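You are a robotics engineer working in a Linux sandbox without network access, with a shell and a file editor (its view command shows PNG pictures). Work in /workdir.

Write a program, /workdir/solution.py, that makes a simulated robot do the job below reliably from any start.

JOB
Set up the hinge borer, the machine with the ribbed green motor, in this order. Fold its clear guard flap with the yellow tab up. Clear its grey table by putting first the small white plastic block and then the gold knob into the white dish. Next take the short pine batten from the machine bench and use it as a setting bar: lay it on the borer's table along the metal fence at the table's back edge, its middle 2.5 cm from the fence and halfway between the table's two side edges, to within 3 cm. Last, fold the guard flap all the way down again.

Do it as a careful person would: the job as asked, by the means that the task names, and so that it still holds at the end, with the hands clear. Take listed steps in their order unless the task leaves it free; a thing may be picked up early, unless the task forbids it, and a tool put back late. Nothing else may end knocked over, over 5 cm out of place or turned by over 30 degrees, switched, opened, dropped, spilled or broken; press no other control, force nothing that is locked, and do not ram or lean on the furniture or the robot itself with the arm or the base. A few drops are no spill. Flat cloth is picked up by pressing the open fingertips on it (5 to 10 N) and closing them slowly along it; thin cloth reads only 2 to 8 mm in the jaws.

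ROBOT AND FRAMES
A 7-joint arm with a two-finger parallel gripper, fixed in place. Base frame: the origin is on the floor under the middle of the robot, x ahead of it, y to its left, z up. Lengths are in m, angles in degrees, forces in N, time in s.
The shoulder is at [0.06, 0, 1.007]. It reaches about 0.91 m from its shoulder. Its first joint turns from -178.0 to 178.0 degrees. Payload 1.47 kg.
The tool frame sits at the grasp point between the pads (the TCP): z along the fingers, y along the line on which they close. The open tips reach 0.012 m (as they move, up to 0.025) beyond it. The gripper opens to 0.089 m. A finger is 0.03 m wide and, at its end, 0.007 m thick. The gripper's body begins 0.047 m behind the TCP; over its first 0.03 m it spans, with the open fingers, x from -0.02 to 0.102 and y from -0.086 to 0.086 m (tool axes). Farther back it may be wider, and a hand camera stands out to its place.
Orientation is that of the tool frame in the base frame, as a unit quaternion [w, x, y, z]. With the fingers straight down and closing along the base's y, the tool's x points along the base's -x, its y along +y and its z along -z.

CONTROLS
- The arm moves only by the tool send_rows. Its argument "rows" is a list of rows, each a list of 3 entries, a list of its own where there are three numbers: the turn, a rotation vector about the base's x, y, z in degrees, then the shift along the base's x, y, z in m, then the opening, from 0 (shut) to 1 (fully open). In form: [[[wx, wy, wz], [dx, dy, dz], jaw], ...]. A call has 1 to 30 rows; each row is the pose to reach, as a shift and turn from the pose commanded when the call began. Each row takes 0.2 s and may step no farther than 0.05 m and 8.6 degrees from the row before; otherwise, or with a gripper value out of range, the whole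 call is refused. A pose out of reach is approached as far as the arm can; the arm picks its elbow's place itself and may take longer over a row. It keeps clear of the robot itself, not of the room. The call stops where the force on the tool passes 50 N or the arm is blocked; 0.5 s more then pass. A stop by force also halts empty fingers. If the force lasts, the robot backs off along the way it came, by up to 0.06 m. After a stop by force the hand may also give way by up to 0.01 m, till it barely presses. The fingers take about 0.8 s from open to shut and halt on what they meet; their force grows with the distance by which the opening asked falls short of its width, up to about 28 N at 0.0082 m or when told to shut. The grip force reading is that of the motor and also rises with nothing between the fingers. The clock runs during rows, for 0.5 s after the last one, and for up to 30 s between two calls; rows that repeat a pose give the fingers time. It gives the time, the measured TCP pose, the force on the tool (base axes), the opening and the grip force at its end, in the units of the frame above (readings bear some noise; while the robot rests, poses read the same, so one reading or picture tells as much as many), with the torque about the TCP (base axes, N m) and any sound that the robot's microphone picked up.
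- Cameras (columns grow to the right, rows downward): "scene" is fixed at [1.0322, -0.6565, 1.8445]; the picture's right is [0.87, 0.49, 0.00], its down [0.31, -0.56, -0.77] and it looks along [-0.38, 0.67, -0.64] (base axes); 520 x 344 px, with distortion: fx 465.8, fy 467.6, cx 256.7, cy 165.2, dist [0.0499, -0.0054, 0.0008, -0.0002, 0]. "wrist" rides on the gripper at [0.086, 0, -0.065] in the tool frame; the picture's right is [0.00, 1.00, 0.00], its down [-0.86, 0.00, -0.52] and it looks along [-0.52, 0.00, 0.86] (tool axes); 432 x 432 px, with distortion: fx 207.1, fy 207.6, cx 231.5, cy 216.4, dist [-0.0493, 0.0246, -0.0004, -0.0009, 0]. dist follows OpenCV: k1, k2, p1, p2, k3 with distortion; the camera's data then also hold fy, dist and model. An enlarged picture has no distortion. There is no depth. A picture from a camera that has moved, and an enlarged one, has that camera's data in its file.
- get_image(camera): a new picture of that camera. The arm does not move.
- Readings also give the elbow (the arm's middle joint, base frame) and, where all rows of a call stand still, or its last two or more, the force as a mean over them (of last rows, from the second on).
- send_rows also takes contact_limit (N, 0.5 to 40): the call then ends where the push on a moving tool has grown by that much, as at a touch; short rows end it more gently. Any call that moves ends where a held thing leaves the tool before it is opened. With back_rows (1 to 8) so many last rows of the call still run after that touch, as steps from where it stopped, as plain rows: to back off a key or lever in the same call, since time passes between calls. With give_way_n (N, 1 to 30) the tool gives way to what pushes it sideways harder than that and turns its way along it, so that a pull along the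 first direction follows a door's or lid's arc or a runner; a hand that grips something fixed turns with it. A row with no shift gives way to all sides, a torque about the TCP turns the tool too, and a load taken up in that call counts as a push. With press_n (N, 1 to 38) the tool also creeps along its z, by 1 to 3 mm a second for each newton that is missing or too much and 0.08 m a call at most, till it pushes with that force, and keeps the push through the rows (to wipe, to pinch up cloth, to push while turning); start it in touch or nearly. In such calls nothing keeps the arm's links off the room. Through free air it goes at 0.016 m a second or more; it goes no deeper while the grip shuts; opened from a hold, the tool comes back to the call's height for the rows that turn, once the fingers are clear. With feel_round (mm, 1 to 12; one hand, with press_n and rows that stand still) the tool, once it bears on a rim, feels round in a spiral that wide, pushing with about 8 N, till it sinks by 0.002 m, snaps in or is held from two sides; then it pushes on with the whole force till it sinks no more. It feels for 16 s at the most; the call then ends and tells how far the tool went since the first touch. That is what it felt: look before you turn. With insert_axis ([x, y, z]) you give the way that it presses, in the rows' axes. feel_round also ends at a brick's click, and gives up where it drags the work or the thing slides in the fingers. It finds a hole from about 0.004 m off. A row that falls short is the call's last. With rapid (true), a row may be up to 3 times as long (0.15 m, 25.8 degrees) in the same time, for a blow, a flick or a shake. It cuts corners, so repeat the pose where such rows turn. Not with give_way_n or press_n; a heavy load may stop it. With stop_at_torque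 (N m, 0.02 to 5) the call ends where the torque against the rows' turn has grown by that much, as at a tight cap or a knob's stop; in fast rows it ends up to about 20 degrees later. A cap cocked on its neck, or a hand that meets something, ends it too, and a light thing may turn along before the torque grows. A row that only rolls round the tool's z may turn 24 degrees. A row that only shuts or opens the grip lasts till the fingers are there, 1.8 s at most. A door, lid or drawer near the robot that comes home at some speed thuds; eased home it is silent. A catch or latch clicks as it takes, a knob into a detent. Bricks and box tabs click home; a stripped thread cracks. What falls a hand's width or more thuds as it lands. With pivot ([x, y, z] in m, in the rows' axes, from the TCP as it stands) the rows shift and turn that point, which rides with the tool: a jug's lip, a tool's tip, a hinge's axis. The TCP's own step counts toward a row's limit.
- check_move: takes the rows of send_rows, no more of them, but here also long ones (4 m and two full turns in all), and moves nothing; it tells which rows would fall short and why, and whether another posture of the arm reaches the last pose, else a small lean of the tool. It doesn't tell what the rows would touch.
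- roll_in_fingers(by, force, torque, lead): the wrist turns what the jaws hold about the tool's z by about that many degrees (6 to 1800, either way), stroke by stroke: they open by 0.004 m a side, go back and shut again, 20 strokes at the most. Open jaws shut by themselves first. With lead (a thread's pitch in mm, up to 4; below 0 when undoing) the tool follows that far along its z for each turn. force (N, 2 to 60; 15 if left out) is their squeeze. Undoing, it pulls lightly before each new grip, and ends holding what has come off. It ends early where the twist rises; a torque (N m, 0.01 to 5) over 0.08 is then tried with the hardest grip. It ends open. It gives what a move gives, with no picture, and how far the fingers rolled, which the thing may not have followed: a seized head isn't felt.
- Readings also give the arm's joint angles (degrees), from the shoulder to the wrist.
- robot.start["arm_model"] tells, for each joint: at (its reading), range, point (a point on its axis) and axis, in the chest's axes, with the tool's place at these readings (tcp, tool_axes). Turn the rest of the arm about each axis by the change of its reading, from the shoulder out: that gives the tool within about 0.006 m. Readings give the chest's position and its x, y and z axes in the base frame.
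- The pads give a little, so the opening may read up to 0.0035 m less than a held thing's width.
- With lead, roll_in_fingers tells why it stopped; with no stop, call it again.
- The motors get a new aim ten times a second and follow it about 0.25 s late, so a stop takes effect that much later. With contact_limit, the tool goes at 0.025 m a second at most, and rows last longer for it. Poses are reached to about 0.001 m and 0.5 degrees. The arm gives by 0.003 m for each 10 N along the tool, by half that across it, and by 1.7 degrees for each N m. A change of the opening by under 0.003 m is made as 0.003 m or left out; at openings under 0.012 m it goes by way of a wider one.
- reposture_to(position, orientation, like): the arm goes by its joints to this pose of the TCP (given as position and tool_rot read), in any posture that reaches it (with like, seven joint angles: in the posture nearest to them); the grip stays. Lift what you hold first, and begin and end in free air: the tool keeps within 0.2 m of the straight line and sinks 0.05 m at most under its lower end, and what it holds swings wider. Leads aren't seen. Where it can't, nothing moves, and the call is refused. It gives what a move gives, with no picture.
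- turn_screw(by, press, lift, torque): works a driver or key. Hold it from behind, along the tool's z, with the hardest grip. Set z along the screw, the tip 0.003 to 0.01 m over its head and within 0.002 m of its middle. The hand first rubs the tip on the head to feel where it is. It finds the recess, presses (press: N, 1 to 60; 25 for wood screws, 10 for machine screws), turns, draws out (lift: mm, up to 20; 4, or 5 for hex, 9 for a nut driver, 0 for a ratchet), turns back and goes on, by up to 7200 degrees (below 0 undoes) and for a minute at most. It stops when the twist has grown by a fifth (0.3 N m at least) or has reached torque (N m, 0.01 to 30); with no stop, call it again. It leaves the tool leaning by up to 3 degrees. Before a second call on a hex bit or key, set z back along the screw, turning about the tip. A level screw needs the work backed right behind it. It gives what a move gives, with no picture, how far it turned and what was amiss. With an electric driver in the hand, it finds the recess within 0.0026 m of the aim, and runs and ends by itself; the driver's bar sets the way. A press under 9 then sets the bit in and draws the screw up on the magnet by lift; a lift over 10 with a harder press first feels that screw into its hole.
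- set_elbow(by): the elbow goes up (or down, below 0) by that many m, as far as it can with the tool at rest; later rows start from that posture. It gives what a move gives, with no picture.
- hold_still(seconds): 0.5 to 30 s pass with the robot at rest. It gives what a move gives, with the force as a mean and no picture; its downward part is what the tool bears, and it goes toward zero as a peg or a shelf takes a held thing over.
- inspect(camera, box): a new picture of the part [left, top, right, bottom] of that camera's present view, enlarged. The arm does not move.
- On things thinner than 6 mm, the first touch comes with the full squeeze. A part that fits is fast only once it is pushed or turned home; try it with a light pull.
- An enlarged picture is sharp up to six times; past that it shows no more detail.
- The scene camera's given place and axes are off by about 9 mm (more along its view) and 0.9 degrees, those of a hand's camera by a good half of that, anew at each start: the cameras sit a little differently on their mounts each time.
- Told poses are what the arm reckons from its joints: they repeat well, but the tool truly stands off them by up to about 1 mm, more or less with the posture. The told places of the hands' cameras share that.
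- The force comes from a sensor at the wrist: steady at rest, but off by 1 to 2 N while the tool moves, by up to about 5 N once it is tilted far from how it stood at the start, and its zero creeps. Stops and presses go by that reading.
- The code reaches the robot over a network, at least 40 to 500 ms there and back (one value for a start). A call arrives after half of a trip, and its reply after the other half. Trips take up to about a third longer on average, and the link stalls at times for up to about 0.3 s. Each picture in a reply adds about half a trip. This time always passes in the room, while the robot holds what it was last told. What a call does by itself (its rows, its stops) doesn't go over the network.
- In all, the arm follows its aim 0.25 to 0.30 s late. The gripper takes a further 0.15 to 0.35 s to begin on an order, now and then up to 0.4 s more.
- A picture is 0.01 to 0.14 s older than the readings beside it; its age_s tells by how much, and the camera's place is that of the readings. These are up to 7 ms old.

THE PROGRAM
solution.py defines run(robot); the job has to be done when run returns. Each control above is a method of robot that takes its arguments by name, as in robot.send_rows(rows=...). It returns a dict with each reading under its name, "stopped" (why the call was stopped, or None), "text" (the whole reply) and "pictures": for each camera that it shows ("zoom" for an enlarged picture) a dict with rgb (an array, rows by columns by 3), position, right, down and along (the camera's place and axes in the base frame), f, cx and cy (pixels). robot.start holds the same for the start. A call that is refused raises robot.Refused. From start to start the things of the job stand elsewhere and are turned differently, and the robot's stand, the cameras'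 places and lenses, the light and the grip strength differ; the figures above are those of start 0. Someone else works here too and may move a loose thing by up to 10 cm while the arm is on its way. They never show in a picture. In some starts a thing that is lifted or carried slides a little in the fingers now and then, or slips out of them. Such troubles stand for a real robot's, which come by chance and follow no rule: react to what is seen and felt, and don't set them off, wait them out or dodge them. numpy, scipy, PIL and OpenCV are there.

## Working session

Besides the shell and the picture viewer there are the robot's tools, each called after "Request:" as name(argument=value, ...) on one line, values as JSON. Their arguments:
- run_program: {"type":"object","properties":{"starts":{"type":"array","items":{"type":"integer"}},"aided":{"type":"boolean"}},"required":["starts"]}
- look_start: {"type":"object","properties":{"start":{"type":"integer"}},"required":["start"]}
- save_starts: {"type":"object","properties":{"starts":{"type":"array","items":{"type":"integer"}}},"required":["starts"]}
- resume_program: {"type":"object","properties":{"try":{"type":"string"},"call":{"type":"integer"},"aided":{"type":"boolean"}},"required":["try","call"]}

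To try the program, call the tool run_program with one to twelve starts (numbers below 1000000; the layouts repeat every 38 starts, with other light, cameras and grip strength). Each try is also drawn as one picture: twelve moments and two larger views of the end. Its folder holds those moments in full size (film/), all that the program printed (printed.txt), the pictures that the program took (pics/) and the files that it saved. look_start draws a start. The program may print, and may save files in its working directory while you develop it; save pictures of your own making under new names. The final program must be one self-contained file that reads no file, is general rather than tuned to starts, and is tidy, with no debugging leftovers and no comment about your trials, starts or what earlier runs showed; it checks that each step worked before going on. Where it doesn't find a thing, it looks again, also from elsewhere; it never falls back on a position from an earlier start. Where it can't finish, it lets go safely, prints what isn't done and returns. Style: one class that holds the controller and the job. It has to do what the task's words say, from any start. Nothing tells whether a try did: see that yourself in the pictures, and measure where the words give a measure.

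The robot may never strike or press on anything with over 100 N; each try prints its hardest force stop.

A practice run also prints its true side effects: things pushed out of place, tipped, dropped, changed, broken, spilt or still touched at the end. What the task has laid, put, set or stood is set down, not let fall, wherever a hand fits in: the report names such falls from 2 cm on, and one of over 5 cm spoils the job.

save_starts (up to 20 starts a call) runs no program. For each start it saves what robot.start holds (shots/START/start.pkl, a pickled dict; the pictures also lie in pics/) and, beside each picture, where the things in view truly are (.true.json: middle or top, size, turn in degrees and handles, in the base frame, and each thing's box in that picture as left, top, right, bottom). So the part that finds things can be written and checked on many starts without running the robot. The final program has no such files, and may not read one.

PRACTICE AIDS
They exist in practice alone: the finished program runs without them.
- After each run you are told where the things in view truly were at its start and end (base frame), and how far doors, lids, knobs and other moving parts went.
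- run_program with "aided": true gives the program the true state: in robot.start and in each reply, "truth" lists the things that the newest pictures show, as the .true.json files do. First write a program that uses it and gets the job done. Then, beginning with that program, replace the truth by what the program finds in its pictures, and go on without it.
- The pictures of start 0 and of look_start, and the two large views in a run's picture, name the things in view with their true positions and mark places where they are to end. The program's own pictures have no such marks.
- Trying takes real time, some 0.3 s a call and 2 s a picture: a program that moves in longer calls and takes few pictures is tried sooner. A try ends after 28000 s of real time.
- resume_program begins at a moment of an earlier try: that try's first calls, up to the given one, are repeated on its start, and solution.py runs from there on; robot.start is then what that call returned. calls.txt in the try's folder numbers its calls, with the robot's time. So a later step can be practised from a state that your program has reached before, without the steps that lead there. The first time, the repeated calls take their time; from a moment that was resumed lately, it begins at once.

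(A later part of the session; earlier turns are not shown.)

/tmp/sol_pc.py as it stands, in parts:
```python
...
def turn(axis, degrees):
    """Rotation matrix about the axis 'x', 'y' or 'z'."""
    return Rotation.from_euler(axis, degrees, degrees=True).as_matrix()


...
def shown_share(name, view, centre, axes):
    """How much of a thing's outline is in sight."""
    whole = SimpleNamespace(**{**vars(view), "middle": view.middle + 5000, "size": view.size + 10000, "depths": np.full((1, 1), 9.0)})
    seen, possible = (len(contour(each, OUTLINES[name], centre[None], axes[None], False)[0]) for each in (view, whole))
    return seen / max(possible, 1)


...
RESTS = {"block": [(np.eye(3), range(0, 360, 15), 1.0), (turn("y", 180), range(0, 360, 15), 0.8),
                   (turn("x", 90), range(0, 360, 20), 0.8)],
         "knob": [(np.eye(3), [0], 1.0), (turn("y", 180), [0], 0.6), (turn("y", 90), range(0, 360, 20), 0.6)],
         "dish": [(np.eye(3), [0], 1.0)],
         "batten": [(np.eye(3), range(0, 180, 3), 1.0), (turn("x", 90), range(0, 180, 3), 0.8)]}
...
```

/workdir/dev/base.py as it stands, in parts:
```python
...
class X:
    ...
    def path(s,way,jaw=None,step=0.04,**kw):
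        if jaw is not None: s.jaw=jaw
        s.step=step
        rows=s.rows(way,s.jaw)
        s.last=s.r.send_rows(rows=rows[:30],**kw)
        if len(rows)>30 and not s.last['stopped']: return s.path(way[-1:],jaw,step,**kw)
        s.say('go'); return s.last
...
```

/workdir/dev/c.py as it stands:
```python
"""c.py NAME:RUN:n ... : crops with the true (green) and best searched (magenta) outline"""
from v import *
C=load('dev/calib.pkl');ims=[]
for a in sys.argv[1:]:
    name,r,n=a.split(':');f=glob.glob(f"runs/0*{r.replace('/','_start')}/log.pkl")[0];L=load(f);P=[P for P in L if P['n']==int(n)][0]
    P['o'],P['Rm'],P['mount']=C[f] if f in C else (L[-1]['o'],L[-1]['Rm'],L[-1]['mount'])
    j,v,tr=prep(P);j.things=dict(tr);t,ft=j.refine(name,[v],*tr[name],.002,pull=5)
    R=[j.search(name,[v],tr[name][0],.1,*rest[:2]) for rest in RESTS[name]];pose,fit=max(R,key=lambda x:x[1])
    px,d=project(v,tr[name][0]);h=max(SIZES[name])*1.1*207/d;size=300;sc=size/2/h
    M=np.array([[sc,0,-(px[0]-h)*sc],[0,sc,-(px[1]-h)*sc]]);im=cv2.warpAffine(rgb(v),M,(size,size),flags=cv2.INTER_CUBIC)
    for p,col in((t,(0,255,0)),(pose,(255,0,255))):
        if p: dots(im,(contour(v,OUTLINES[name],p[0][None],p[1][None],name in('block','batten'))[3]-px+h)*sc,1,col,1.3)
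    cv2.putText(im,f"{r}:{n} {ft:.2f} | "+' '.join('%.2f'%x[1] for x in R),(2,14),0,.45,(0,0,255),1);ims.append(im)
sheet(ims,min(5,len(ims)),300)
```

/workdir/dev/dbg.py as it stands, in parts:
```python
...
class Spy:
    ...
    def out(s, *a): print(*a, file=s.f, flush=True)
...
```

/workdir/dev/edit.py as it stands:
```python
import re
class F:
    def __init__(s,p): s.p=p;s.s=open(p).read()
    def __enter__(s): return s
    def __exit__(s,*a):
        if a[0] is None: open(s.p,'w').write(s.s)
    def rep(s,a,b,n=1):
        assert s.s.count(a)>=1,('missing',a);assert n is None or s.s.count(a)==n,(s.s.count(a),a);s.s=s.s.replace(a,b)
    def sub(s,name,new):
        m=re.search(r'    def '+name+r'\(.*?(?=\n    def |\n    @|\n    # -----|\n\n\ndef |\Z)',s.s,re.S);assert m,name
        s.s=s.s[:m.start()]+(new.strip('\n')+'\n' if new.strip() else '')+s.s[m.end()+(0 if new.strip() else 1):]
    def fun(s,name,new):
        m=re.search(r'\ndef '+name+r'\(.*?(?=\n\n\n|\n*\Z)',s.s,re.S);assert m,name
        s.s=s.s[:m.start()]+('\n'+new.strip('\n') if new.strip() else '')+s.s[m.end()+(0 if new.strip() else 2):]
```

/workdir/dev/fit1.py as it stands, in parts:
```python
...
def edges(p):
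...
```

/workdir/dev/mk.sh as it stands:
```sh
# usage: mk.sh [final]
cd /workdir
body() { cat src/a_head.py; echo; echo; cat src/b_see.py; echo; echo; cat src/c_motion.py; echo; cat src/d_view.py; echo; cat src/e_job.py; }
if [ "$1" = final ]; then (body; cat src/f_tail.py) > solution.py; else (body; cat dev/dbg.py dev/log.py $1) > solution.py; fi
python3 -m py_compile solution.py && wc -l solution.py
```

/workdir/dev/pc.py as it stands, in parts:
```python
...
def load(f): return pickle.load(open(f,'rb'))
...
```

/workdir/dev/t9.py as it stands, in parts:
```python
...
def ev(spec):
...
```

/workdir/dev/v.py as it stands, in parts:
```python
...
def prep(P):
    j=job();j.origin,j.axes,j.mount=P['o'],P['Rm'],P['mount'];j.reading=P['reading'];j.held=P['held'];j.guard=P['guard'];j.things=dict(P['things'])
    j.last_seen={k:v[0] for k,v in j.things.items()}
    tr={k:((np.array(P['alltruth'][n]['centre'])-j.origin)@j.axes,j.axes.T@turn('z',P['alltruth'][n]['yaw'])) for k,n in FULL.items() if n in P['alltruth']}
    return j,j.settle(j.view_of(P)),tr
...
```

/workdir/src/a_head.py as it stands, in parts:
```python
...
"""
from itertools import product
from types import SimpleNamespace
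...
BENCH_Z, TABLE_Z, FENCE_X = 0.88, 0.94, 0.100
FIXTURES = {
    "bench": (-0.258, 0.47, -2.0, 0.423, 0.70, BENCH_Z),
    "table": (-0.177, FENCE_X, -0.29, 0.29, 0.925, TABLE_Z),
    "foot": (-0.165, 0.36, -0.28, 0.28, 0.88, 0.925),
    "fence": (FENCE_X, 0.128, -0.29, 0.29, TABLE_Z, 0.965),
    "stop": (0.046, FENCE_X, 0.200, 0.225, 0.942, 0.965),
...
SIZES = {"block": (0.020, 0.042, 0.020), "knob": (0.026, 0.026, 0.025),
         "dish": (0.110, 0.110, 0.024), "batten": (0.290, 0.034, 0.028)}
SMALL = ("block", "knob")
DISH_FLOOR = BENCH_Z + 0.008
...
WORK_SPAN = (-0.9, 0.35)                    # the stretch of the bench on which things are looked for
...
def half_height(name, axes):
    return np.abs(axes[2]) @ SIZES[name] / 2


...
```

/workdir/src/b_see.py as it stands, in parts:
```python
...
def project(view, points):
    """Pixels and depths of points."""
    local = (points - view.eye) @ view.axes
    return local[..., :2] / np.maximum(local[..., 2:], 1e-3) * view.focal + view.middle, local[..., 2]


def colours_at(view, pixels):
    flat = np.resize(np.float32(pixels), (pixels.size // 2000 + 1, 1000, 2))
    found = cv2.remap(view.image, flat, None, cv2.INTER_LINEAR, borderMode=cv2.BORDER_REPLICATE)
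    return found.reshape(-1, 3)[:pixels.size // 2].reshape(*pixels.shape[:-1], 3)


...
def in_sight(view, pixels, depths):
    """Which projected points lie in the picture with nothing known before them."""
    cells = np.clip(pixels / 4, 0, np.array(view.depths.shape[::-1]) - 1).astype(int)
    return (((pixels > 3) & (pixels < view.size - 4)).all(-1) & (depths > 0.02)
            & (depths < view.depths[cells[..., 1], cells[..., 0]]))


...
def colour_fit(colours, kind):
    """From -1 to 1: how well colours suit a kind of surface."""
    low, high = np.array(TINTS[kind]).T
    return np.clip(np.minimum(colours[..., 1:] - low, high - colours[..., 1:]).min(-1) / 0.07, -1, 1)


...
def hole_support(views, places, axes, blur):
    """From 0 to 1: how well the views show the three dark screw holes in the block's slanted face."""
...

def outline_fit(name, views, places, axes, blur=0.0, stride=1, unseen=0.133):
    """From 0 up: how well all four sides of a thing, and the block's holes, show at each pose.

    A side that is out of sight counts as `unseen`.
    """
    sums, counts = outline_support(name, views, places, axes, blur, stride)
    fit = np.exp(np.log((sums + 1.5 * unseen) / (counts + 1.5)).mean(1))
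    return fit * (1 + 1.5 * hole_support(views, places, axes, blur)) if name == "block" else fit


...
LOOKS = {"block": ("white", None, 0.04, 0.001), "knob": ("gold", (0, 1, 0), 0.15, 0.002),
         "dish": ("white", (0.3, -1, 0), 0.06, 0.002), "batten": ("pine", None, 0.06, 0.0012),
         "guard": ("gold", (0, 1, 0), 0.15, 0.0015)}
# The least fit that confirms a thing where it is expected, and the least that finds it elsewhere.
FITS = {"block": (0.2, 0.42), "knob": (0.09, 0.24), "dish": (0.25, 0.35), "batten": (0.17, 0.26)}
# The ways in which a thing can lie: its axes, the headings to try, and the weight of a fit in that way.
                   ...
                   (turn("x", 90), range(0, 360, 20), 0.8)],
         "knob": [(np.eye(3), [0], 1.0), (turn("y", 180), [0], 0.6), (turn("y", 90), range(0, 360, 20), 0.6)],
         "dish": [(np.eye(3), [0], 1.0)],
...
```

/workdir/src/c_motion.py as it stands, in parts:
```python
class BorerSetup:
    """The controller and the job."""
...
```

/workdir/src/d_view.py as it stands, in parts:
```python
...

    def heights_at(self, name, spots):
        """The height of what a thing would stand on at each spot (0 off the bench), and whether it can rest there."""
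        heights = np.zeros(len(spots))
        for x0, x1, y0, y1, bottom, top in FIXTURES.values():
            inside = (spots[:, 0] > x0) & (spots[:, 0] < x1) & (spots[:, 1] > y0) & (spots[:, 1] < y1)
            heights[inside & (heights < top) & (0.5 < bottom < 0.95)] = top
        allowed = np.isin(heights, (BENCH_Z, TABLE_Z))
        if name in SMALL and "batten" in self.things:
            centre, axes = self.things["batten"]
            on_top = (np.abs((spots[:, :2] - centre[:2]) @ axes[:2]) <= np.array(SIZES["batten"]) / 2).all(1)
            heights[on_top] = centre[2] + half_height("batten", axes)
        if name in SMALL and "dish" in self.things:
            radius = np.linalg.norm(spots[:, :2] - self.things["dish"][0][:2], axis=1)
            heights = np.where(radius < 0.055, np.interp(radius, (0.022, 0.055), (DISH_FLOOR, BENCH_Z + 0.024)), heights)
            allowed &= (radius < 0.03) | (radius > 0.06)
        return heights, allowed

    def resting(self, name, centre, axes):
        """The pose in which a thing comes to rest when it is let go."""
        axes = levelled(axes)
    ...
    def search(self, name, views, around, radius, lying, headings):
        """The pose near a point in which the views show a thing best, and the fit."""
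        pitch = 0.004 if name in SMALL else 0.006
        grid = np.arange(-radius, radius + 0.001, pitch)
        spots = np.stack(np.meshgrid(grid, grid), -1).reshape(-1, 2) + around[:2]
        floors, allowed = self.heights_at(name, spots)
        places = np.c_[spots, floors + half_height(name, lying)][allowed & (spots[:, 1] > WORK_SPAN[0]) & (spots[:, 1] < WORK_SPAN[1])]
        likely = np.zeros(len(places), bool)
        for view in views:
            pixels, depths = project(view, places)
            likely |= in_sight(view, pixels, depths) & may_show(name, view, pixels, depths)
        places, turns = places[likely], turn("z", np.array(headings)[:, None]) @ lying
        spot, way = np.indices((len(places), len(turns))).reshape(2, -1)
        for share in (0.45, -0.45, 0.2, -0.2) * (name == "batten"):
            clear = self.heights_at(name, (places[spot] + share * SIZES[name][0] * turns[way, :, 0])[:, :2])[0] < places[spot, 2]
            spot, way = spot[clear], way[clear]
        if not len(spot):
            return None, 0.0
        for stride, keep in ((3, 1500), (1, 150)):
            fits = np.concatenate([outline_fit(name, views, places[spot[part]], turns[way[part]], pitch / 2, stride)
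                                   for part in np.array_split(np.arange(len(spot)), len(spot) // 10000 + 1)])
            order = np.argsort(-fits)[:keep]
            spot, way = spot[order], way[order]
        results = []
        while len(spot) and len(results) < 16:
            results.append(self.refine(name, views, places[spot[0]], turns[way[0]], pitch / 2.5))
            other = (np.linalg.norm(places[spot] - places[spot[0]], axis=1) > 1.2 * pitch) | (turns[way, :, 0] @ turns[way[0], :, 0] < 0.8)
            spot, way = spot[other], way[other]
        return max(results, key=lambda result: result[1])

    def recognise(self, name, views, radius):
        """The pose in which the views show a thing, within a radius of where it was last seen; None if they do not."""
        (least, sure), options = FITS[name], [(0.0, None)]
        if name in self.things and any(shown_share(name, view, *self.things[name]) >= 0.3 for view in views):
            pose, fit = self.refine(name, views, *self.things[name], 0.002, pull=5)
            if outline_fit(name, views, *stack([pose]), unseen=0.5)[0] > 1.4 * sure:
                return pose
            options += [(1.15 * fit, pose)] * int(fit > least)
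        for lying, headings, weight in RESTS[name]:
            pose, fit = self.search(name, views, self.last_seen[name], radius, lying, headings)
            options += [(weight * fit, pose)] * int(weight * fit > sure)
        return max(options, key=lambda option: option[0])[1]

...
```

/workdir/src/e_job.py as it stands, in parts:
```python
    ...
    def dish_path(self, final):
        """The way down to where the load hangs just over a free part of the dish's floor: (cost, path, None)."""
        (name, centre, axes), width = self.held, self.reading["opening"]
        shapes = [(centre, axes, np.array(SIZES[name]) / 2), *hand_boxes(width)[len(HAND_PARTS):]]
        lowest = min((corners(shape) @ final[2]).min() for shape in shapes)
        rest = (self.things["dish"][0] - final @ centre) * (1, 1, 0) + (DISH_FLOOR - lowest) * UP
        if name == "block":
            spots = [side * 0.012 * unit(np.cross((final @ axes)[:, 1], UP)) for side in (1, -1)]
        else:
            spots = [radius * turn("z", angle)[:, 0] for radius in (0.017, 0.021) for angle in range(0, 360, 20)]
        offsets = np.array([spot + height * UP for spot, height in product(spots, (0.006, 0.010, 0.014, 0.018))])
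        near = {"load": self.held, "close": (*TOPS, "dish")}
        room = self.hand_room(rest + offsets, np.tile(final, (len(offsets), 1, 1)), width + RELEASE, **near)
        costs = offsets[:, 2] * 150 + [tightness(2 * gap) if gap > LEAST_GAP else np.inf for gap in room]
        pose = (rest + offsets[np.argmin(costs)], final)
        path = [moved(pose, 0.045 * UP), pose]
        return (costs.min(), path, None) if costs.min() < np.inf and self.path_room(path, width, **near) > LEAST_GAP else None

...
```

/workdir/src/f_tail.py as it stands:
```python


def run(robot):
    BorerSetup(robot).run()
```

```bash
cd /workdir; export OMP_NUM_THREADS=1 OPENBLAS_NUM_THREADS=1; grep -A26 "TAKE knob" runs/016_start89/moves.txt | cut -c1-230; python3 - <<'E'
import pickle
L=pickle.load(open('runs/016_start89/log.pkl','rb'))
for P in L:
    if P['n'] in (64,67): print([t for t in P['truth'] if t['name']=='door knob'])
E
python3 dev/c.py knob:16/89:64 knob:16/89:67 knob:16/89:69 knob:16/89:71 knob:16/89:62
```

```text
## TAKE knob h30/p12/r0 (0.026, 0.05)
49 send t123 [-0.1479 -0.4267  0.987 ] z [ 0.   -0.01 -1.  ] F [-0.1  0.1 -0.4] op 0.05 0.1 q [-46, 10, -26, 102, 4, 68, 36]    
50 repo t126 [-0.1295 -0.1429  1.0917] z [ 0.22  0.09 -0.97] F [-0.3 -0.1 -0.2] op 0.05 0.1 q [-20, -7, -18, 108, 2, 66, 30] 0.7   
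51 repo t128 [-0.0939  0.0912  1.1926] z [ 0.33  0.29 -0.9 ] F [-0.1 -0.3  0. ] op 0.05 0.2 q [-11, 9, -8, 79, 8, 67, 20] 6.1   
52 repo t130 [-0.0635  0.1526  1.1288] z [ 0.25  0.21 -0.94] F [-0.1  0.1 -0.4] op 0.05 0.1 q [-13, 26, -1, 62, 3, 73, 14] 1.1   
53 repo t132 [-0.0527  0.2056  1.0452] z [ 0.18  0.1  -0.98] F [-0.   0.4 -0.2] op 0.05 0.1 q [-9, 44, 0, 43, -2, 80, 7] 2.0   
## recognise knob 1 0.12 [-44. 211. 952.] h0 up[0. 0. 1.] err[-0.8  0.3  0.5] -73 tilt0 fit 0.67 shown 1.00
55 send t134 [-0.052   0.2074  1.0033] z [ 0.18  0.11 -0.98] F [-0.3  0.1 -0.1] op 0.05 0.1 q [-9, 41, 0, 55, -1, 71, 7]    
## recognise knob 1 0.12 [-44. 211. 952.] h0 up[0. 0. 1.] err[-0.8  0.3  0.5] -73 tilt0 fit 0.71 shown 1.00
57 send t137 [-0.0469  0.21    0.9711] z [ 0.18  0.1  -0.98] F [-0.   0.1  0. ] op 0.05 0.0 q [-9, 43, 0, 58, -2, 67, 7]  {'contact_limit': 5}  
58 send t139 [-0.0471  0.2102  0.971 ] z [ 0.18  0.1  -0.98] F [0.1 0.3 0.1] op 0.0363 28.0 q [-9, 43, 0, 58, -2, 68, 7]    
## TOOK True
59 send t143 [-0.0519  0.2066  1.0438] z [ 0.18  0.11 -0.98] F [-0.   0.1 -0.6] op 0.0363 27.8 q [-9, 45, 0, 43, -1, 81, 6]    
## put_down_in_dish []
60 send t145 [-0.1143  0.1573  1.0446] z [ 0.17  0.13 -0.98] F [-0.   0.1  0.2] op 0.0 21.6 q [-10, 20, 1, 82, 0, 66, 0]   stopped in row 6: the held thing left the tool; the commande 
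## LOST
## find ['knob']
62 send t148 [-0.2136  0.1263  1.1949] z [ 0.53  0.17 -0.83] F [-0.1  0.1  0. ] op 0.0 22.7 q [-5, -11, 4, 104, -16, 57, 32]    
63 send t150 [-0.2143  0.1263  1.1947] z [ 0.53  0.17 -0.83] F [ 0.1  0.  -0.1] op 0.0888 0.0 q [-5, -12, 4, 104, -16, 57, 32]    
## VIEW True h18/p34/r0
## recognise knob 1 0.13 NONE None
65 repo t152 [-0.2238  0.1057  1.1767] z [ 0.73  0.15 -0.66] F [-0.4  0.1 -0.4] op 0.0888 0.1 q [-6, -22, 6, 123, -35, 41, 51] 0.4   
66 repo t154 [-0.2724  0.1076  1.1334] z [ 0.82  0.26 -0.51] F [-0.3 -0.   0.4] op 0.0888 0.1 q [-8, -32, 8, 142, -54, 24, 70] 1.1   
## VIEW True h18/p59/r0
## recognise knob 1 0.13 NONE None
68 send t157 [-0.1623  0.0337  1.1737] z [ 0.26  0.64 -0.72] F [0.  0.  0.2] op 0.0888 0.0 q [55, -41, -62, 113, -15, 49, -30]    
## VIEW True h68/p44/r-0
[{'name': 'door knob', 'centre': [0.706, -0.136, 0.953], 'size': [0.026, 0.026, 0.025], 'yaw': 86.0, 'tilt': 90, 'foot_top_z': [0.94, 0.966]}]
[{'name': 'door knob', 'centre': [0.706, -0.136, 0.953], 'size': [0.026, 0.026, 0.025], 'yaw': 86.0, 'tilt': 90, 'foot_top_z': [0.94, 0.966]}]Traceback (most recent call last):
  File "/workdir/dev/c.py", line 5, in <module>
    name,r,n=a.split(':');f=glob.glob(f"runs/0*{r.replace('/','_start')}/log.pkl")[0];L=load(f);P=[P for P in L if P['n']==int(n)][0]
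                                                                                                  ~~~~~~~~~~~~~~~~~~~~~~~~~~~~~~~~^^^
IndexError: list index out of range
```

View /workdir/dev/t.png

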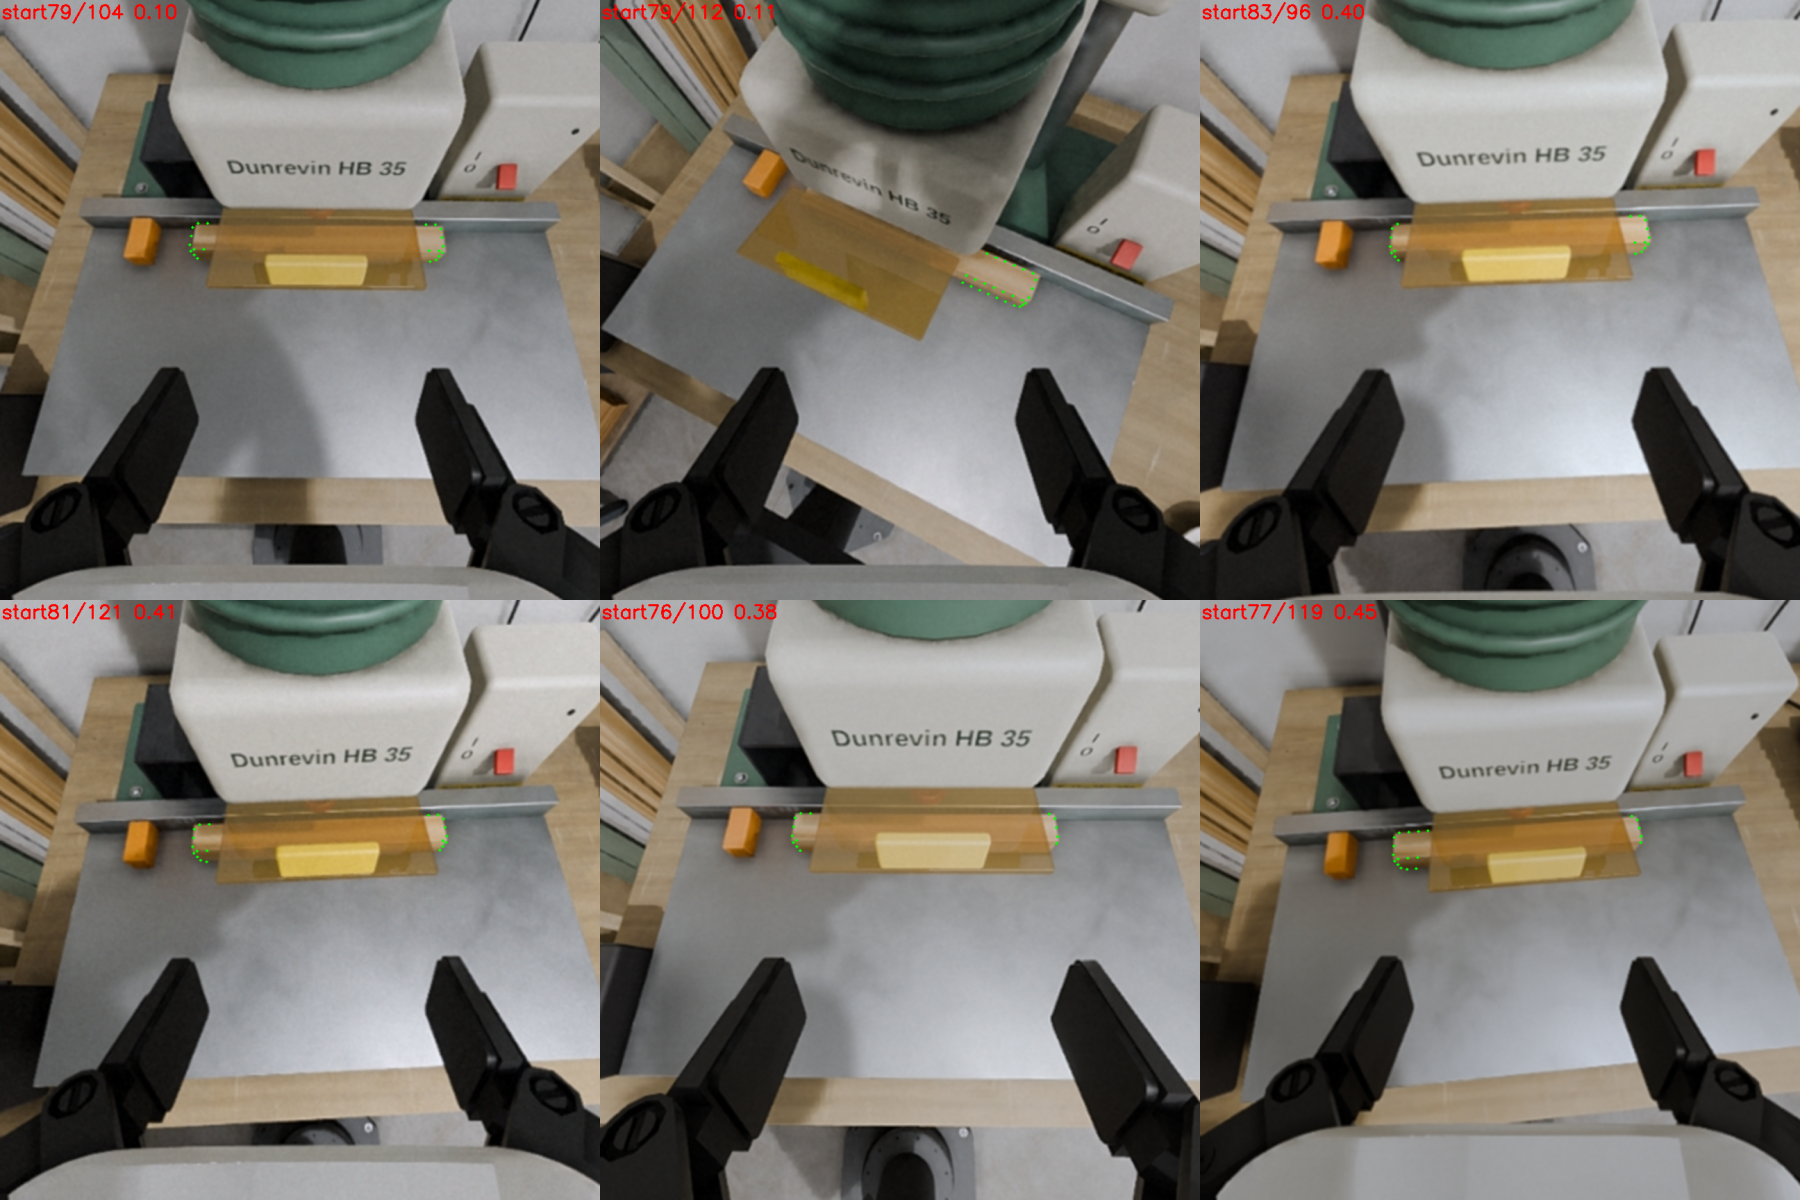

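```bash
cd /workdir; export OMP_NUM_THREADS=1 OPENBLAS_NUM_THREADS=1; python3 dev/c.py knob:16/89:64 knob:16/89:67 knob:16/89:69 knob:16/89:71 knob:16/89:81; grep -h -B1 -A3 "left the tool" runs/011_start4/*.txt | cut -c1-260 | head -12
```

```text
65 send t119 [-0.0164  0.1008  1.0007] z [ 0.91 -0.   -0.41] F [ 0.8 -0.6 -1.1] op 0.026 21.6 q [-17, -5, -2, 135, -116, 27, 130]    
66 send t122 [-0.1096  0.0832  1.0075] z [ 0.91 -0.03 -0.42] F [ 0.4 -0.4 -0.4] op 0.0 16.5 q [-17, -24, 4, 152, -103, 31, 123]   stopped in row 6: the held thing left the tool; the commande 
FIND knob [-0.0764  0.0962  0.952 ] 169 tilt 0
TAKE knob h-90/p12/r0 (0.026, 0.05)
69 send t125 [-0.1096  0.0832  1.0075] z [ 0.91 -0.03 -0.42] F [ 0.5 -0.5 -0.4] op 0.0505 0.1 q [-17, -24, 4, 152, -102, 31, 123]    
```

View /workdir/dev/t.png

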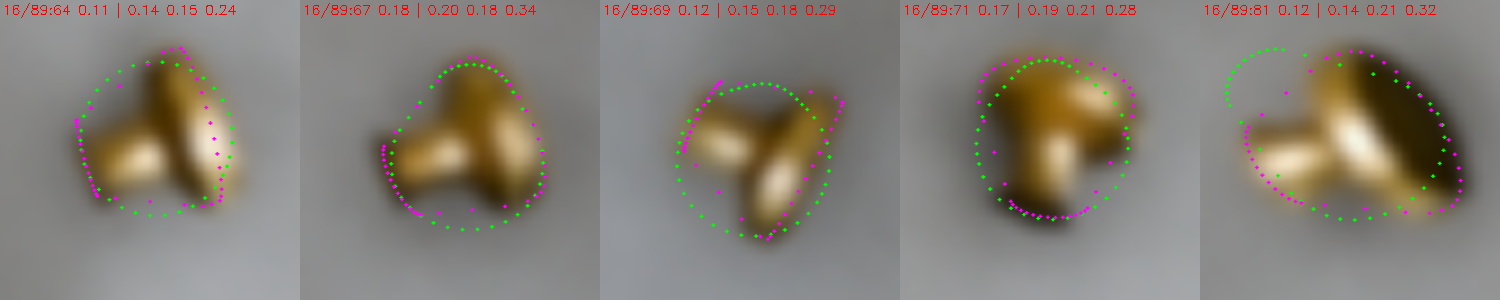

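```bash
cd /workdir; export OMP_NUM_THREADS=1 OPENBLAS_NUM_THREADS=1; cat > dev/t10.py <<'E'
from t9 import *
S=[]
for P in load('runs/016_start89/log.pkl'):
    if P['n']<61: continue
    j,v,tr=prep(P);ray=tr['knob'][0]-v.eye
    if shown_share('knob',v,*tr['knob'])>.6 and np.linalg.norm(ray)<.42: S.append((j,v,tr['knob']))
G=BorerSetup.search.__globals__
c0=G['contour']
def contour2(view, edges, places, axes, creases):
    r=c0(view,edges,places,axes,creases)
    if not MODE[0] or abs(edges[:,0]).max()>.016: return r
    pose,sample=r[:2];eyes=np.einsum("ni,nij->nj", view.eye - places, axes)[pose];p=edges[sample,0];d=p-eyes
    hit=p+d*((-0.008-p[:,2:])/d[:,2:]);keep=(p[:,2]<-.003)|(np.linalg.norm(hit[:,:2],axis=1)>.016)
    if MODE[0]==2:
        hit=p+d*((0.010-p[:,2:])/d[:,2:]);keep&=(p[:,2]>-.003)|(np.linalg.norm(hit[:,:2],axis=1)>.009)
    return tuple(x[keep] for x in r)
G['contour']=contour2;MODE=[0]
def ev2(a):
    MODE[0]=a[0];s=ev(a[1]);R=[]
    for j,v,tr in S:
        X=[j.search('knob',[v],tr[0]+(.02,.03,0),.13,*rest[:2]) for rest in RESTS['knob']]
        R.append((X[0][1],X[2][1],np.linalg.norm(X[0][0][0]-tr[0])*1e3,np.linalg.norm(X[2][0][0]-tr[0])*1e3))
    return str(a[0])+s+f'\n   side({len(S)}): upright/side fit, errs min/med/max '+str(np.percentile(R,[0,50,100],axis=0).T.round(2).tolist())
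hull=((0.0148,-0.0095),(0.0148,-0.0065),(0.0075,0.0125));cap3=((0.009,-0.0125),(0.015,-0.009),(0.015,-0.007),(0.007,-0.0035));stem3=((0.0055,-0.001),(0.0073,0.0125))
if __name__=='__main__':
    from multiprocessing import Pool
    with Pool(2) as p:
        for r in p.imap(ev2,[(0,(hull,stem,32,0,.002,.15)),(2,(cap2,stem,32,16,.002,.15)),(2,(cap3,stem3,24,12,.002,.15)),(0,(cap3,stem3,24,12,.002,.15))]): print(r,flush=True)
E
time python3 dev/t10.py
```

```text
0(32, 0, 0.002, 0.15) fit[0.16 0.25 0.47] err[1.  2.  2.9] search>6mm 0 otherrest[0.99 1.16 1.83] false[0.   0.21 0.4 ]
   side(15): upright/side fit, errs min/med/max [[0.14, 0.19, 0.28], [0.24, 0.29, 0.45], [2.18, 5.22, 6.1], [1.7, 3.54, 4.53]]
2(32, 16, 0.002, 0.15) fit[0.23 0.31 0.47] err[1.  2.1 2.9] search>6mm 0 otherrest[0.92 1.03 1.52] false[0.   0.21 0.48]
   side(15): upright/side fit, errs min/med/max [[0.13, 0.19, 0.29], [0.28, 0.32, 0.42], [1.91, 3.92, 10.08], [1.61, 4.4, 5.57]]
2(24, 12, 0.002, 0.15) fit[0.22 0.31 0.46] err[1.1 2.1 3.3] search>6mm 0 otherrest[0.94 1.07 1.43] false[0.   0.21 0.31]
   side(15): upright/side fit, errs min/med/max [[0.14, 0.19, 0.3], [0.25, 0.33, 0.53], [2.46, 4.47, 7.11], [1.0, 2.06, 6.28]]
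0(24, 12, 0.002, 0.15) fit[0.12 0.28 0.43] err[1.1 2.4 4.4] search>6mm 3 otherrest[0.91 1.15 1.87] false[0.   0.2  0.31]
   side(15): upright/side fit, errs min/med/max [[0.16, 0.21, 0.3], [0.24, 0.32, 0.53], [1.36, 7.71, 10.04], [1.0, 4.05, 6.28]]
real	1m47.759s
user	3m15.280s
sys	0m1.063s
```

```bash
cd /workdir; export OMP_NUM_THREADS=1 OPENBLAS_NUM_THREADS=1; python3 - <<'E'
import sys;sys.path.insert(0,'dev')
from edit import F
with F('src/b_see.py') as f:
    f.fun('may_show','''
def ring_colours(view, places, radius):
    """The colours at twelve points of a ring that faces the camera round each place."""
    pixels, depths = project(view, places)
    ring = turn("z", np.arange(0, 360, 30)[:, None])[:, :2, 0] * view.focal * radius
    return colours_at(view, pixels[:, None] + ring / np.maximum(depths, 0.05)[:, None, None])


def may_show(name, view, places):
    """A quick test of where a thing's middle could be: its tint is there, and the block has sharp edges round it."""
    colours = ring_colours(view, places, 0.007)
    suited = in_sight(view, *project(view, places)) & ((colour_fit(colours, LOOKS[name][0]) > 0).mean(1) > 0.4)
    if name != "block":
        return suited
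    return suited & (np.ptp(np.hstack([colours, ring_colours(view, places, 0.018)])[..., 0], axis=1) > 0.12)
''')
    f.rep('''def outline_fit(''','''def patch_support(views, places):
    """From 0 to 1: how well the views show a warm patch of the knob's size, with nothing as warm round it."""
    sums, counts = np.zeros((2, len(places)))
    for view in views:
        inside, around = (np.sort(ring_colours(view, places, radius)[..., 1], axis=1) for radius in (0.006, 0.025))
        seen = in_sight(view, *project(view, places))
        sums += seen * np.clip((inside[:, -5] - around[:, -2]) / 0.5, 0, 1)
        counts += seen
    return sums / np.maximum(counts, 1)


def outline_fit(''')
    f.rep('''    """From 0 up: how well all four sides of a thing, and the block's holes, show at each pose.''','''    """From 0 up: how well all four sides of a thing, the block's holes and the knob's gold show at each pose.''')
    f.rep('''    return fit * (1 + 1.5 * hole_support(views, places, axes, blur)) if name == "block" else fit
''','''    if name == "block":
        return fit * (1 + 1.5 * hole_support(views, places, axes, blur))
    return fit * (1 + patch_support(views, places)) if name == "knob" else fit
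''')
    f.rep('(turn("y", 180), [0], 0.6), (turn("y", 90), range(0, 360, 20), 0.6)]','(turn("y", 180), [0], 0.7), (turn("y", 90), range(0, 360, 20), 0.7)]')
with F('src/d_view.py') as f:
    f.rep('''        likely = np.zeros(len(places), bool)
        for view in views:
            pixels, depths = project(view, places)
            likely |= in_sight(view, pixels, depths) & may_show(name, view, pixels, depths)
''','''        likely = np.zeros(len(places), bool)
        for view in views:
            likely |= may_show(name, view, places)
''')
    f.rep('int(weight * fit > sure)','int(fit > sure)')
E
cat > dev/t10.py <<'E'
from t9 import *
S=[]
for P in load('runs/016_start89/log.pkl'):
    if P['n']<61: continue
    j,v,tr=prep(P);ray=tr['knob'][0]-v.eye
    if shown_share('knob',v,*tr['knob'])>.6 and np.linalg.norm(ray)<.42: S.append((f"89:{P['n']}",j,v,tr['knob']))
def one(d):
    tag,j,v,tr=d;out=[]
    X=[j.search('knob',[v],tr[0]+(.021,.033,0),.13,*rest[:2]) for rest in RESTS['knob']]
    p,ft=max(zip(X,RESTS['knob']),key=lambda x:x[0][1]*x[1][2])[0]
    for dy in (.16,-.16,.3,-.3):
        far=tr[0]+(0,dy,0)
        for k,rest in enumerate(RESTS['knob']):
            q,f=j.search('knob',[v],far,.125,*rest[:2])
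            if f>.15: out.append((round(float(f),2),k,tag,tuple((q[0]*1e3).round().tolist())))
    return ft,tag,out,np.linalg.norm(p[0]-tr[0])*1e3,p[1][2,2]
if __name__=='__main__':
    from multiprocessing import Pool
    with Pool(2) as p: R=p.map(one,D+S)
    print(sorted((round(float(r[0]),2),r[1]) for r in R)[:14])
    print(sorted((round(float(r[3]),1),r[1],round(r[4])) for r in R)[-6:], sum(r[4]<.9 for r in R[:len(D)]), sum(abs(r[4])<.1 for r in R[len(D):]))
    for o in sorted(set(sum((r[2] for r in R),[])),reverse=True)[:14]: print(o)
E
time python3 dev/t10.py
```

```text
[(0.38, '3/48:92'), (0.39, '89:91'), (0.44, '89:64'), (0.46, '89:108'), (0.47, '1/5:64'), (0.48, '89:89'), (0.49, '89:69'), (0.52, '3/47:73'), (0.52, '89:84'), (0.53, '1/5:68'), (0.55, '89:71'), (0.56, '89:103'), (0.56, '89:110'), (0.57, '3/60:48')]
[(3.9, '89:103', 0), (3.9, '89:69', 0), (4.0, '89:64', 0), (5.6, '89:91', 1), (6.9, '3/47:73', 0), (7.9, '1/5:51', 0)] 7 14
(0.61, 2, '3/60:69', (46.0, 212.0, 953.0))
(0.59, 2, '3/60:54', (46.0, 208.0, 953.0))
(0.53, 2, '3/48:34', (42.0, 208.0, 953.0))
(0.52, 2, '3/60:67', (46.0, 213.0, 953.0))
(0.51, 2, '1/22:24', (-22.0, -346.0, 893.0))
(0.48, 2, '1/10:54', (56.0, 195.0, 953.0))
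(0.46, 2, '3/48:59', (60.0, 194.0, 953.0))
(0.46, 2, '1/13:95', (-150.0, -305.0, 921.0))
(0.45, 2, '2/56:23', (-191.0, -306.0, 893.0))
(0.4, 2, '1/4:62', (63.0, 199.0, 953.0))
(0.39, 2, '89:61', (46.0, 214.0, 953.0))
(0.39, 2, '2/40:6', (43.0, 209.0, 953.0))
(0.36, 2, '3/48:92', (-55.0, -293.0, 893.0))
(0.36, 2, '3/42:67', (58.0, 196.0, 953.0))
real	0m55.215s
user	1m37.955s
sys	0m1.281s
```

```bash
cd /workdir; export OMP_NUM_THREADS=1 OPENBLAS_NUM_THREADS=1; python3 - <<'E'
import sys;sys.path.insert(0,'dev')
from edit import F
with F('src/d_view.py') as f:
    f.sub('heights_at','''
    def heights_at(self, name, spots):
        """The height of what a thing would stand on at each spot (0 off the bench), and whether it can rest there."""
        (x, y), slim = spots[:, :2].T, min(SIZES[name]) / 2 - 0.004
        bases = [(np.max([x0 - x, x - x1, y0 - y, y - y1], axis=0), top)
                 for x0, x1, y0, y1, bottom, top in FIXTURES.values() if 0.5 < bottom < 0.95]
        heights, beside = (np.max([top * (outside < margin) for outside, top in bases], axis=0) for margin in (0.0, slim))
        allowed = np.isin(heights, (BENCH_Z, TABLE_Z)) & (beside <= heights) & (y > WORK_SPAN[0]) & (y < WORK_SPAN[1])
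        if name in SMALL and "batten" in self.things:
            centre, axes = self.things["batten"]
            outside = np.abs((spots[:, :2] - centre[:2]) @ axes[:2]) - np.array(SIZES["batten"]) / 2
            heights[outside.max(1) < 0] = centre[2] + half_height("batten", axes)
            allowed &= (outside.max(1) > slim) | ((outside.max(1) < 0) & (outside[:, 0] < -0.02))
        if name in SMALL and "dish" in self.things:
            radius = np.linalg.norm(spots[:, :2] - self.things["dish"][0][:2], axis=1)
            heights = np.where(radius < 0.055, np.interp(radius, (0.022, 0.055), (DISH_FLOOR, BENCH_Z + 0.024)), heights)
            allowed &= (radius < 0.036) | (radius > 0.058)
        return heights, allowed
''')
    f.rep('[allowed & (spots[:, 1] > WORK_SPAN[0]) & (spots[:, 1] < WORK_SPAN[1])]','[allowed]')
    f.rep('''        return max(results, key=lambda result: result[1])
''','''        allowed = self.heights_at(name, np.array([pose[0] for pose, _ in results]))[1]
        return max(compress(results, allowed), key=lambda result: result[1], default=(None, 0.0))
''')
with F('src/a_head.py') as f:
    f.rep('import product','import compress, product')
E
time python3 dev/t10.py
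```

```text
[(0.38, '3/48:92'), (0.39, '89:91'), (0.44, '89:64'), (0.46, '89:108'), (0.47, '1/5:64'), (0.48, '89:89'), (0.49, '89:69'), (0.52, '3/47:73'), (0.52, '89:84'), (0.53, '1/5:68'), (0.55, '89:71'), (0.56, '89:103'), (0.56, '89:110'), (0.57, '3/60:48')]
[(3.9, '89:103', 0), (3.9, '89:69', 0), (4.0, '89:64', 0), (5.6, '89:91', 1), (6.9, '3/47:73', 0), (7.9, '1/5:51', 0)] 7 14
(0.46, 2, '1/13:95', (-150.0, -305.0, 921.0))
(0.35, 2, '3/48:59', (76.0, 190.0, 953.0))
(0.35, 2, '3/47:79', (46.0, 313.0, 893.0))
(0.35, 2, '1/22:24', (-46.0, -289.0, 953.0))
(0.34, 2, '3/60:54', (35.0, 214.0, 953.0))
(0.34, 2, '3/47:73', (60.0, 313.0, 893.0))
(0.34, 2, '2/41:8', (-168.0, -288.0, 953.0))
(0.34, 2, '1/13:125', (-138.0, -353.0, 893.0))
(0.31, 0, '3/60:54', (36.0, 209.0, 952.0))
(0.3, 2, '1/10:54', (79.0, 189.0, 953.0))
(0.29, 2, '1/10:54', (74.0, 190.0, 953.0))
(0.28, 2, '2/40:6', (-153.0, -290.0, 953.0))
(0.26, 2, '2/56:23', (-177.0, -255.0, 953.0))
(0.26, 2, '2/50:18', (74.0, 191.0, 953.0))
real	0m56.882s
user	1m35.885s
sys	0m1.325s
```

```bash
cd /workdir; export OMP_NUM_THREADS=1 OPENBLAS_NUM_THREADS=1; sed -i 's/"knob": (0.09, 0.24)/"knob": (0.16, 0.37)/' src/b_see.py; sh dev/mk.sh; for s in 96 95 94; do grep '^##' runs/016_start$s/moves.txt | grep -A7 -E "TAKE (block|knob)" | grep -B4 -A3 "TOOK False" | cut -c1-130; echo; done
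```

```text
1722 solution.py
## TAKE block h-25/p35/r180 (0.042, 0.066)
## recognise block 1 0.12 [-48. -60. 950.] h163 up[0. 0. 1.] err[1.8 0.1 0. ] 6 tilt0 fit 0.50 shown 1.00
## recognise block 1 0.12 [-47. -59. 950.] h166 up[0. 0. 1.] err[2.6 0.7 0. ] 9 tilt0 fit 0.32 shown 1.00
## TOOK False
## find ['block']
## VIEW True h-6/p34/r-0
## recognise block 1 0.13 [-48. -60. 950.] h158 up[0. 0. 1.] err[ 0.9 -0.4  0. ] 0 tilt0 fit 0.96 shown 1.00
## TAKE block h-22/p35/r180 (0.042, 0.066)
## recognise block 1 0.12 [-49. -60. 950.] h162 up[0. 0. 1.] err[ 0.7 -0.1  0. ] 5 tilt0 fit 0.53 shown 1.00
## recognise block 1 0.12 [-51. -57. 950.] h170 up[0. 0. 1.] err[-1.6  2.5  0. ] 13 tilt0 fit 0.32 shown 1.00
## TOOK False
## find ['block']
## VIEW True h-5/p34/r0
## recognise block 1 0.13 [-49. -60. 950.] h158 up[0. 0. 1.] err[ 0.8 -0.3  0. ] 0 tilt0 fit 0.92 shown 1.00
--
## recognise block 1 0.13 [-169. -468.  898.] h116 up[-0.  0.  1.] err[ 0.7 -0.3  0. ] 1 tilt0 fit 0.51 shown 1.00
## TAKE knob h-30/p24/r180 (0.026, 0.05)
## recognise knob 1 0.12 [ 49. 117. 952.] h0 up[0. 0. 1.] err[-0.8 -0.4  0.5] 36 tilt0 fit 0.49 shown 0.70
## recognise knob 1 0.12 [ 13. 174. 952.] h0 up[0. 0. 1.] err[-1.3  0.5  0.5] 34 tilt0 fit 0.75 shown 1.00
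## TOOK False
## find ['knob']
## VIEW True h3/p34/r-0
## recognise knob 1 0.13 [ 15. 174. 952.] h0 up[0. 0. 1.] err[0.7 0.5 0.5] 34 tilt0 fit 0.46 shown 1.00

## TAKE block h42/p35/r180 (0.042, 0.066)
## recognise block 1 0.12 [-48. -21. 950.] h45 up[0. 0. 1.] err[ 0.9 -0.3  0. ] 1 tilt0 fit 1.05 shown 1.00
##
## recognise block 1 0.12 [-113.  -48.  950.] h43 up[0. 0. 1.] err[10.8  5.   0. ] -0 tilt0 fit 1.33 shown 1.00
## TOOK False
## find ['block']
## VIEW True h-6/p34/r-0
## recognise block 1 0.13 [-125.  -53.  950.] h43 up[0. 0. 1.] err[-1.2  0.   0. ] -0 tilt0 fit 0.82 shown 1.00

## recognise block 1 0.13 [ -98. -470.  898.] h-81 up[-0.  0.  1.] err[-1.   0.2  0. ] -1 tilt0 fit 1.08 shown 1.00
## TAKE knob h-180/p0/r0 (0.026, 0.05)
## recognise knob 1 0.12 [-107.  119.  952.] h0 up[0. 0. 1.] err[-0.9 -1.6  0.5] -76 tilt0 fit 0.68 shown 1.00
## recognise knob 1 0.12 [-127.   66.  952.] h0 up[0. 0. 1.] err[-1.3 -1.7  0.5] -74 tilt0 fit 0.66 shown 1.00
## TOOK False
## find ['knob']
## recognise knob 1 0.13 [-127.   65.  952.] h0 up[0. 0. 1.] err[-1.5 -1.9  0.5] -74 tilt0 fit 0.68 shown 1.00
## TAKE knob h-180/p0/r0 (0.026, 0.05)
```

Request:
run_program(starts=[89], aided=true)

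```text
start 89: the program ran to its end; ended at 430 s after 180 calls; force stops 0; side effects: none; picture: runs/017_start89/film.png
truly, at the start (base frame, m): hinge borer guard middle [0.655, -0.302, 1.071], turned to -0.0 degrees (shut 0.0, open 100.0); corner block middle [0.537, -0.383, 0.95], turned -57.0 degrees; trinket dish middle [0.245, -0.48, 0.892], turned -20.0 degrees; door knob middle [0.768, -0.115, 0.952], turned -152.0 degrees; pine batten middle [0.373, -0.446, 0.894], turned 135.0 degrees; hinge borer table top [0.649, -0.295, 0.94], turned -135.0 degrees
truly, at the end (base frame, m): hinge borer guard middle [0.655, -0.302, 1.071], turned to 0.0 degrees (shut 0.0, open 100.0); corner block middle [0.241, -0.489, 0.898], turned -109.0 degrees; trinket dish middle [0.245, -0.48, 0.892], turned -20.0 degrees; door knob middle [0.248, -0.465, 0.9], turned -104.0 degrees; pine batten middle [0.701, -0.346, 0.954], turned 45.0 degrees; hinge borer table top [0.649, -0.295, 0.94], turned -135.0 degrees; hinge borer spindle middle [0.703, -0.35, 1.058], turned to 0.0 degrees (shut 0.0, open 360.0); hinge borer head middle [0.761, -0.407, 1.193], slid to -0.0 (shut 0.0, open 0.075); spare bits drawer middle [0.628, -0.215, 0.75], slid to 0.0 (shut 0.0, open 0.338); hinge borer switch middle [0.595, -0.531, 1.004], turned to -0.0 degrees (shut 0.0, open 50.0); stay unit middle [0.782, 0.066, 0.927], turned 45.0 degrees
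truly, parts that move: hinge borer guard turns from 0 (shut) to 100 (open) degrees: -0 at the start, -0 to 100 on the way, 0 at the end; hinge borer feed lever turns from 0 (shut) to 50 (open) degrees: -0 at the start, -0 to -0 on the way, -0 at the end; hinge borer spindle turns from 0 (shut) to 360 (open) degrees: 0 at the start, 0 to 0 on the way, 0 at the end; pillar drill guard turns from 0 (shut) to 95 (open) degrees: 90 at the start, 90 to 90 on the way, 90 at the end; hinge borer switch turns from 0 (shut) to 50 (open) degrees: -0 at the start, -0 to -0 on the way, -0 at the end; pillar drill switch turns from 0 (shut) to 50 (open) degrees: -0 at the start, -0 to -0 on the way, -0 at the end; pillar drill spindle turns from 0 (shut) to 360 (open) degrees: 0 at the start, 0 to 0 on the way, 0 at the end; pillar drill quill slides from 0 (shut) to 70 (open) mm: -0 at the start, -0 to -0 on the way, -0 at the end
q0.83 t430 n180 29:guard99 40:take-block-h-12/p0/r-0-True 57:take-knob-h30/p12/r0-True 60:LOST 65:none-knob 69:none-knob 71:none-knob 73:none-knob 73:none-knob 93:take-knob-h30/p12/r0-True 102:drag 117:drag 136:take-batten-h-1/p0/r0-True 146:push_batten 176:guard0 180:NOVIEW
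```

```bash
cd /workdir; export OMP_NUM_THREADS=1 OPENBLAS_NUM_THREADS=1; grep '^##' runs/017_start89/moves.txt | grep -A26 LOST | cut -c1-130; grep "^[0-9]" runs/017_start89/moves.txt | tail -6 | cut -c1-170; python3 - <<'E'
import pickle
for r in ('016_start96',):
    print([P['n'] for P in pickle.load(open(f'runs/{r}/log.pkl','rb'))][:16])
E
python3 dev/c.py knob:17/89:65 knob:17/89:69 knob:17/89:71 block:16/96:30 block:16/96:32 block:16/96:40 block:16/96:42
```

```text
## LOST
## find ['knob']
## VIEW True h-11/p34/r-0
## recognise knob 1 0.13 NONE None
## VIEW True h-11/p21/r180
## recognise knob 1 0.13 NONE None
## VIEW True h41/p6/r-178
## recognise knob 1 0.13 NONE None
## VIEW True h-61/p44/r-0
## recognise knob 1 0.13 NONE None
## recognise knob 4 0.13 NONE None
## VIEW True h16/p6/r-180
## VIEW True h33/p21/r-180
## VIEW True h-7/p44/r0
## VIEW True h23/p44/r-0
## recognise knob 4 0.9 [-51. 213. 952.] h0 up[0. 0. 1.] err[ 0.3 -0.1  0.5] -43 tilt0 fit 0.79 shown 1.00
## VIEW True h18/p34/r-0
## recognise knob 1 0.13 [-51. 213. 952.] h0 up[0. 0. 1.] err[ 0.  -0.1  0.5] -43 tilt0 fit 1.07 shown 1.00
## TAKE knob h30/p12/r0 (0.026, 0.05)
## recognise knob 1 0.12 [-51. 213. 952.] h0 up[0. 0. 1.] err[-0.2 -0.4  0.5] -43 tilt0 fit 1.34 shown 1.00
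## recognise knob 1 0.12 [-52. 213. 952.] h0 up[0. 0. 1.] err[-0.4 -0.4  0.5] -43 tilt0 fit 1.40 shown 1.00
## TOOK True
## put_down_in_dish []
## recognise dish 1 0.12 [-153. -420.  892.] h0 up[0. 0. 1.] err[ 0.2 -1.9  0. ] -26 tilt0 fit 0.46 shown 0.47
## find ['knob']
## recognise knob 1 0.13 [-162. -404.  900.] h80 up[-0. -0.  1.] err[0.4 0.7 0.5] -41 tilt0 fit 0.93 shown 1.00
## lay_batten []
174 send t421 [-0.0163 -0.001   1.0621] z [ 0.99 -0.01 -0.14] F [-0.6 -0.2  0. ] op 0.0718 0.0 q [-127, -80, 87, 113, 144, 16, -66]    
175 send t422 [-0.0456  0.0039  1.0564] z [ 0.99 -0.   -0.15] F [-0.5 -0.1  0. ] op 0.0718 0.1 q [-121, -80, 87, 118, 144, 16, -66]    
177 send t425 [-0.0802  0.0034  1.1018] z [ 0.99 -0.   -0.15] F [-0.8 -0.1 -0.2] op 0.0718 0.1 q [-113, -72, 83, 122, 135, 12, -66]    
178 repo t427 [-0.1497  0.0148  1.1555] z [ 0.94  0.14 -0.3 ] F [-0.5  0.2 -0.1] op 0.0718 0.1 q [-87, -50, 68, 133, 98, 8, -58] 26.8   
179 repo t428 [-0.1867 -0.0039  1.1519] z [ 0.89  0.18 -0.42] F [-0.5  0.1 -0.2] op 0.0718 0.1 q [-84, -63, 57, 140, 84, 29, -45] 3.9   
180 repo t430 [-0.252  -0.0359  1.1274] z [ 0.8   0.14 -0.59] F [-0.6  0.3 -0.1] op 0.0718 0.0 q [-72, -68, 44, 149, 60, 40, -25] 17.0   
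[3, 9, 14, 16, 25, 30, 32, 34, 37, 40, 42, 44, 47, 50, 52, 57]
```

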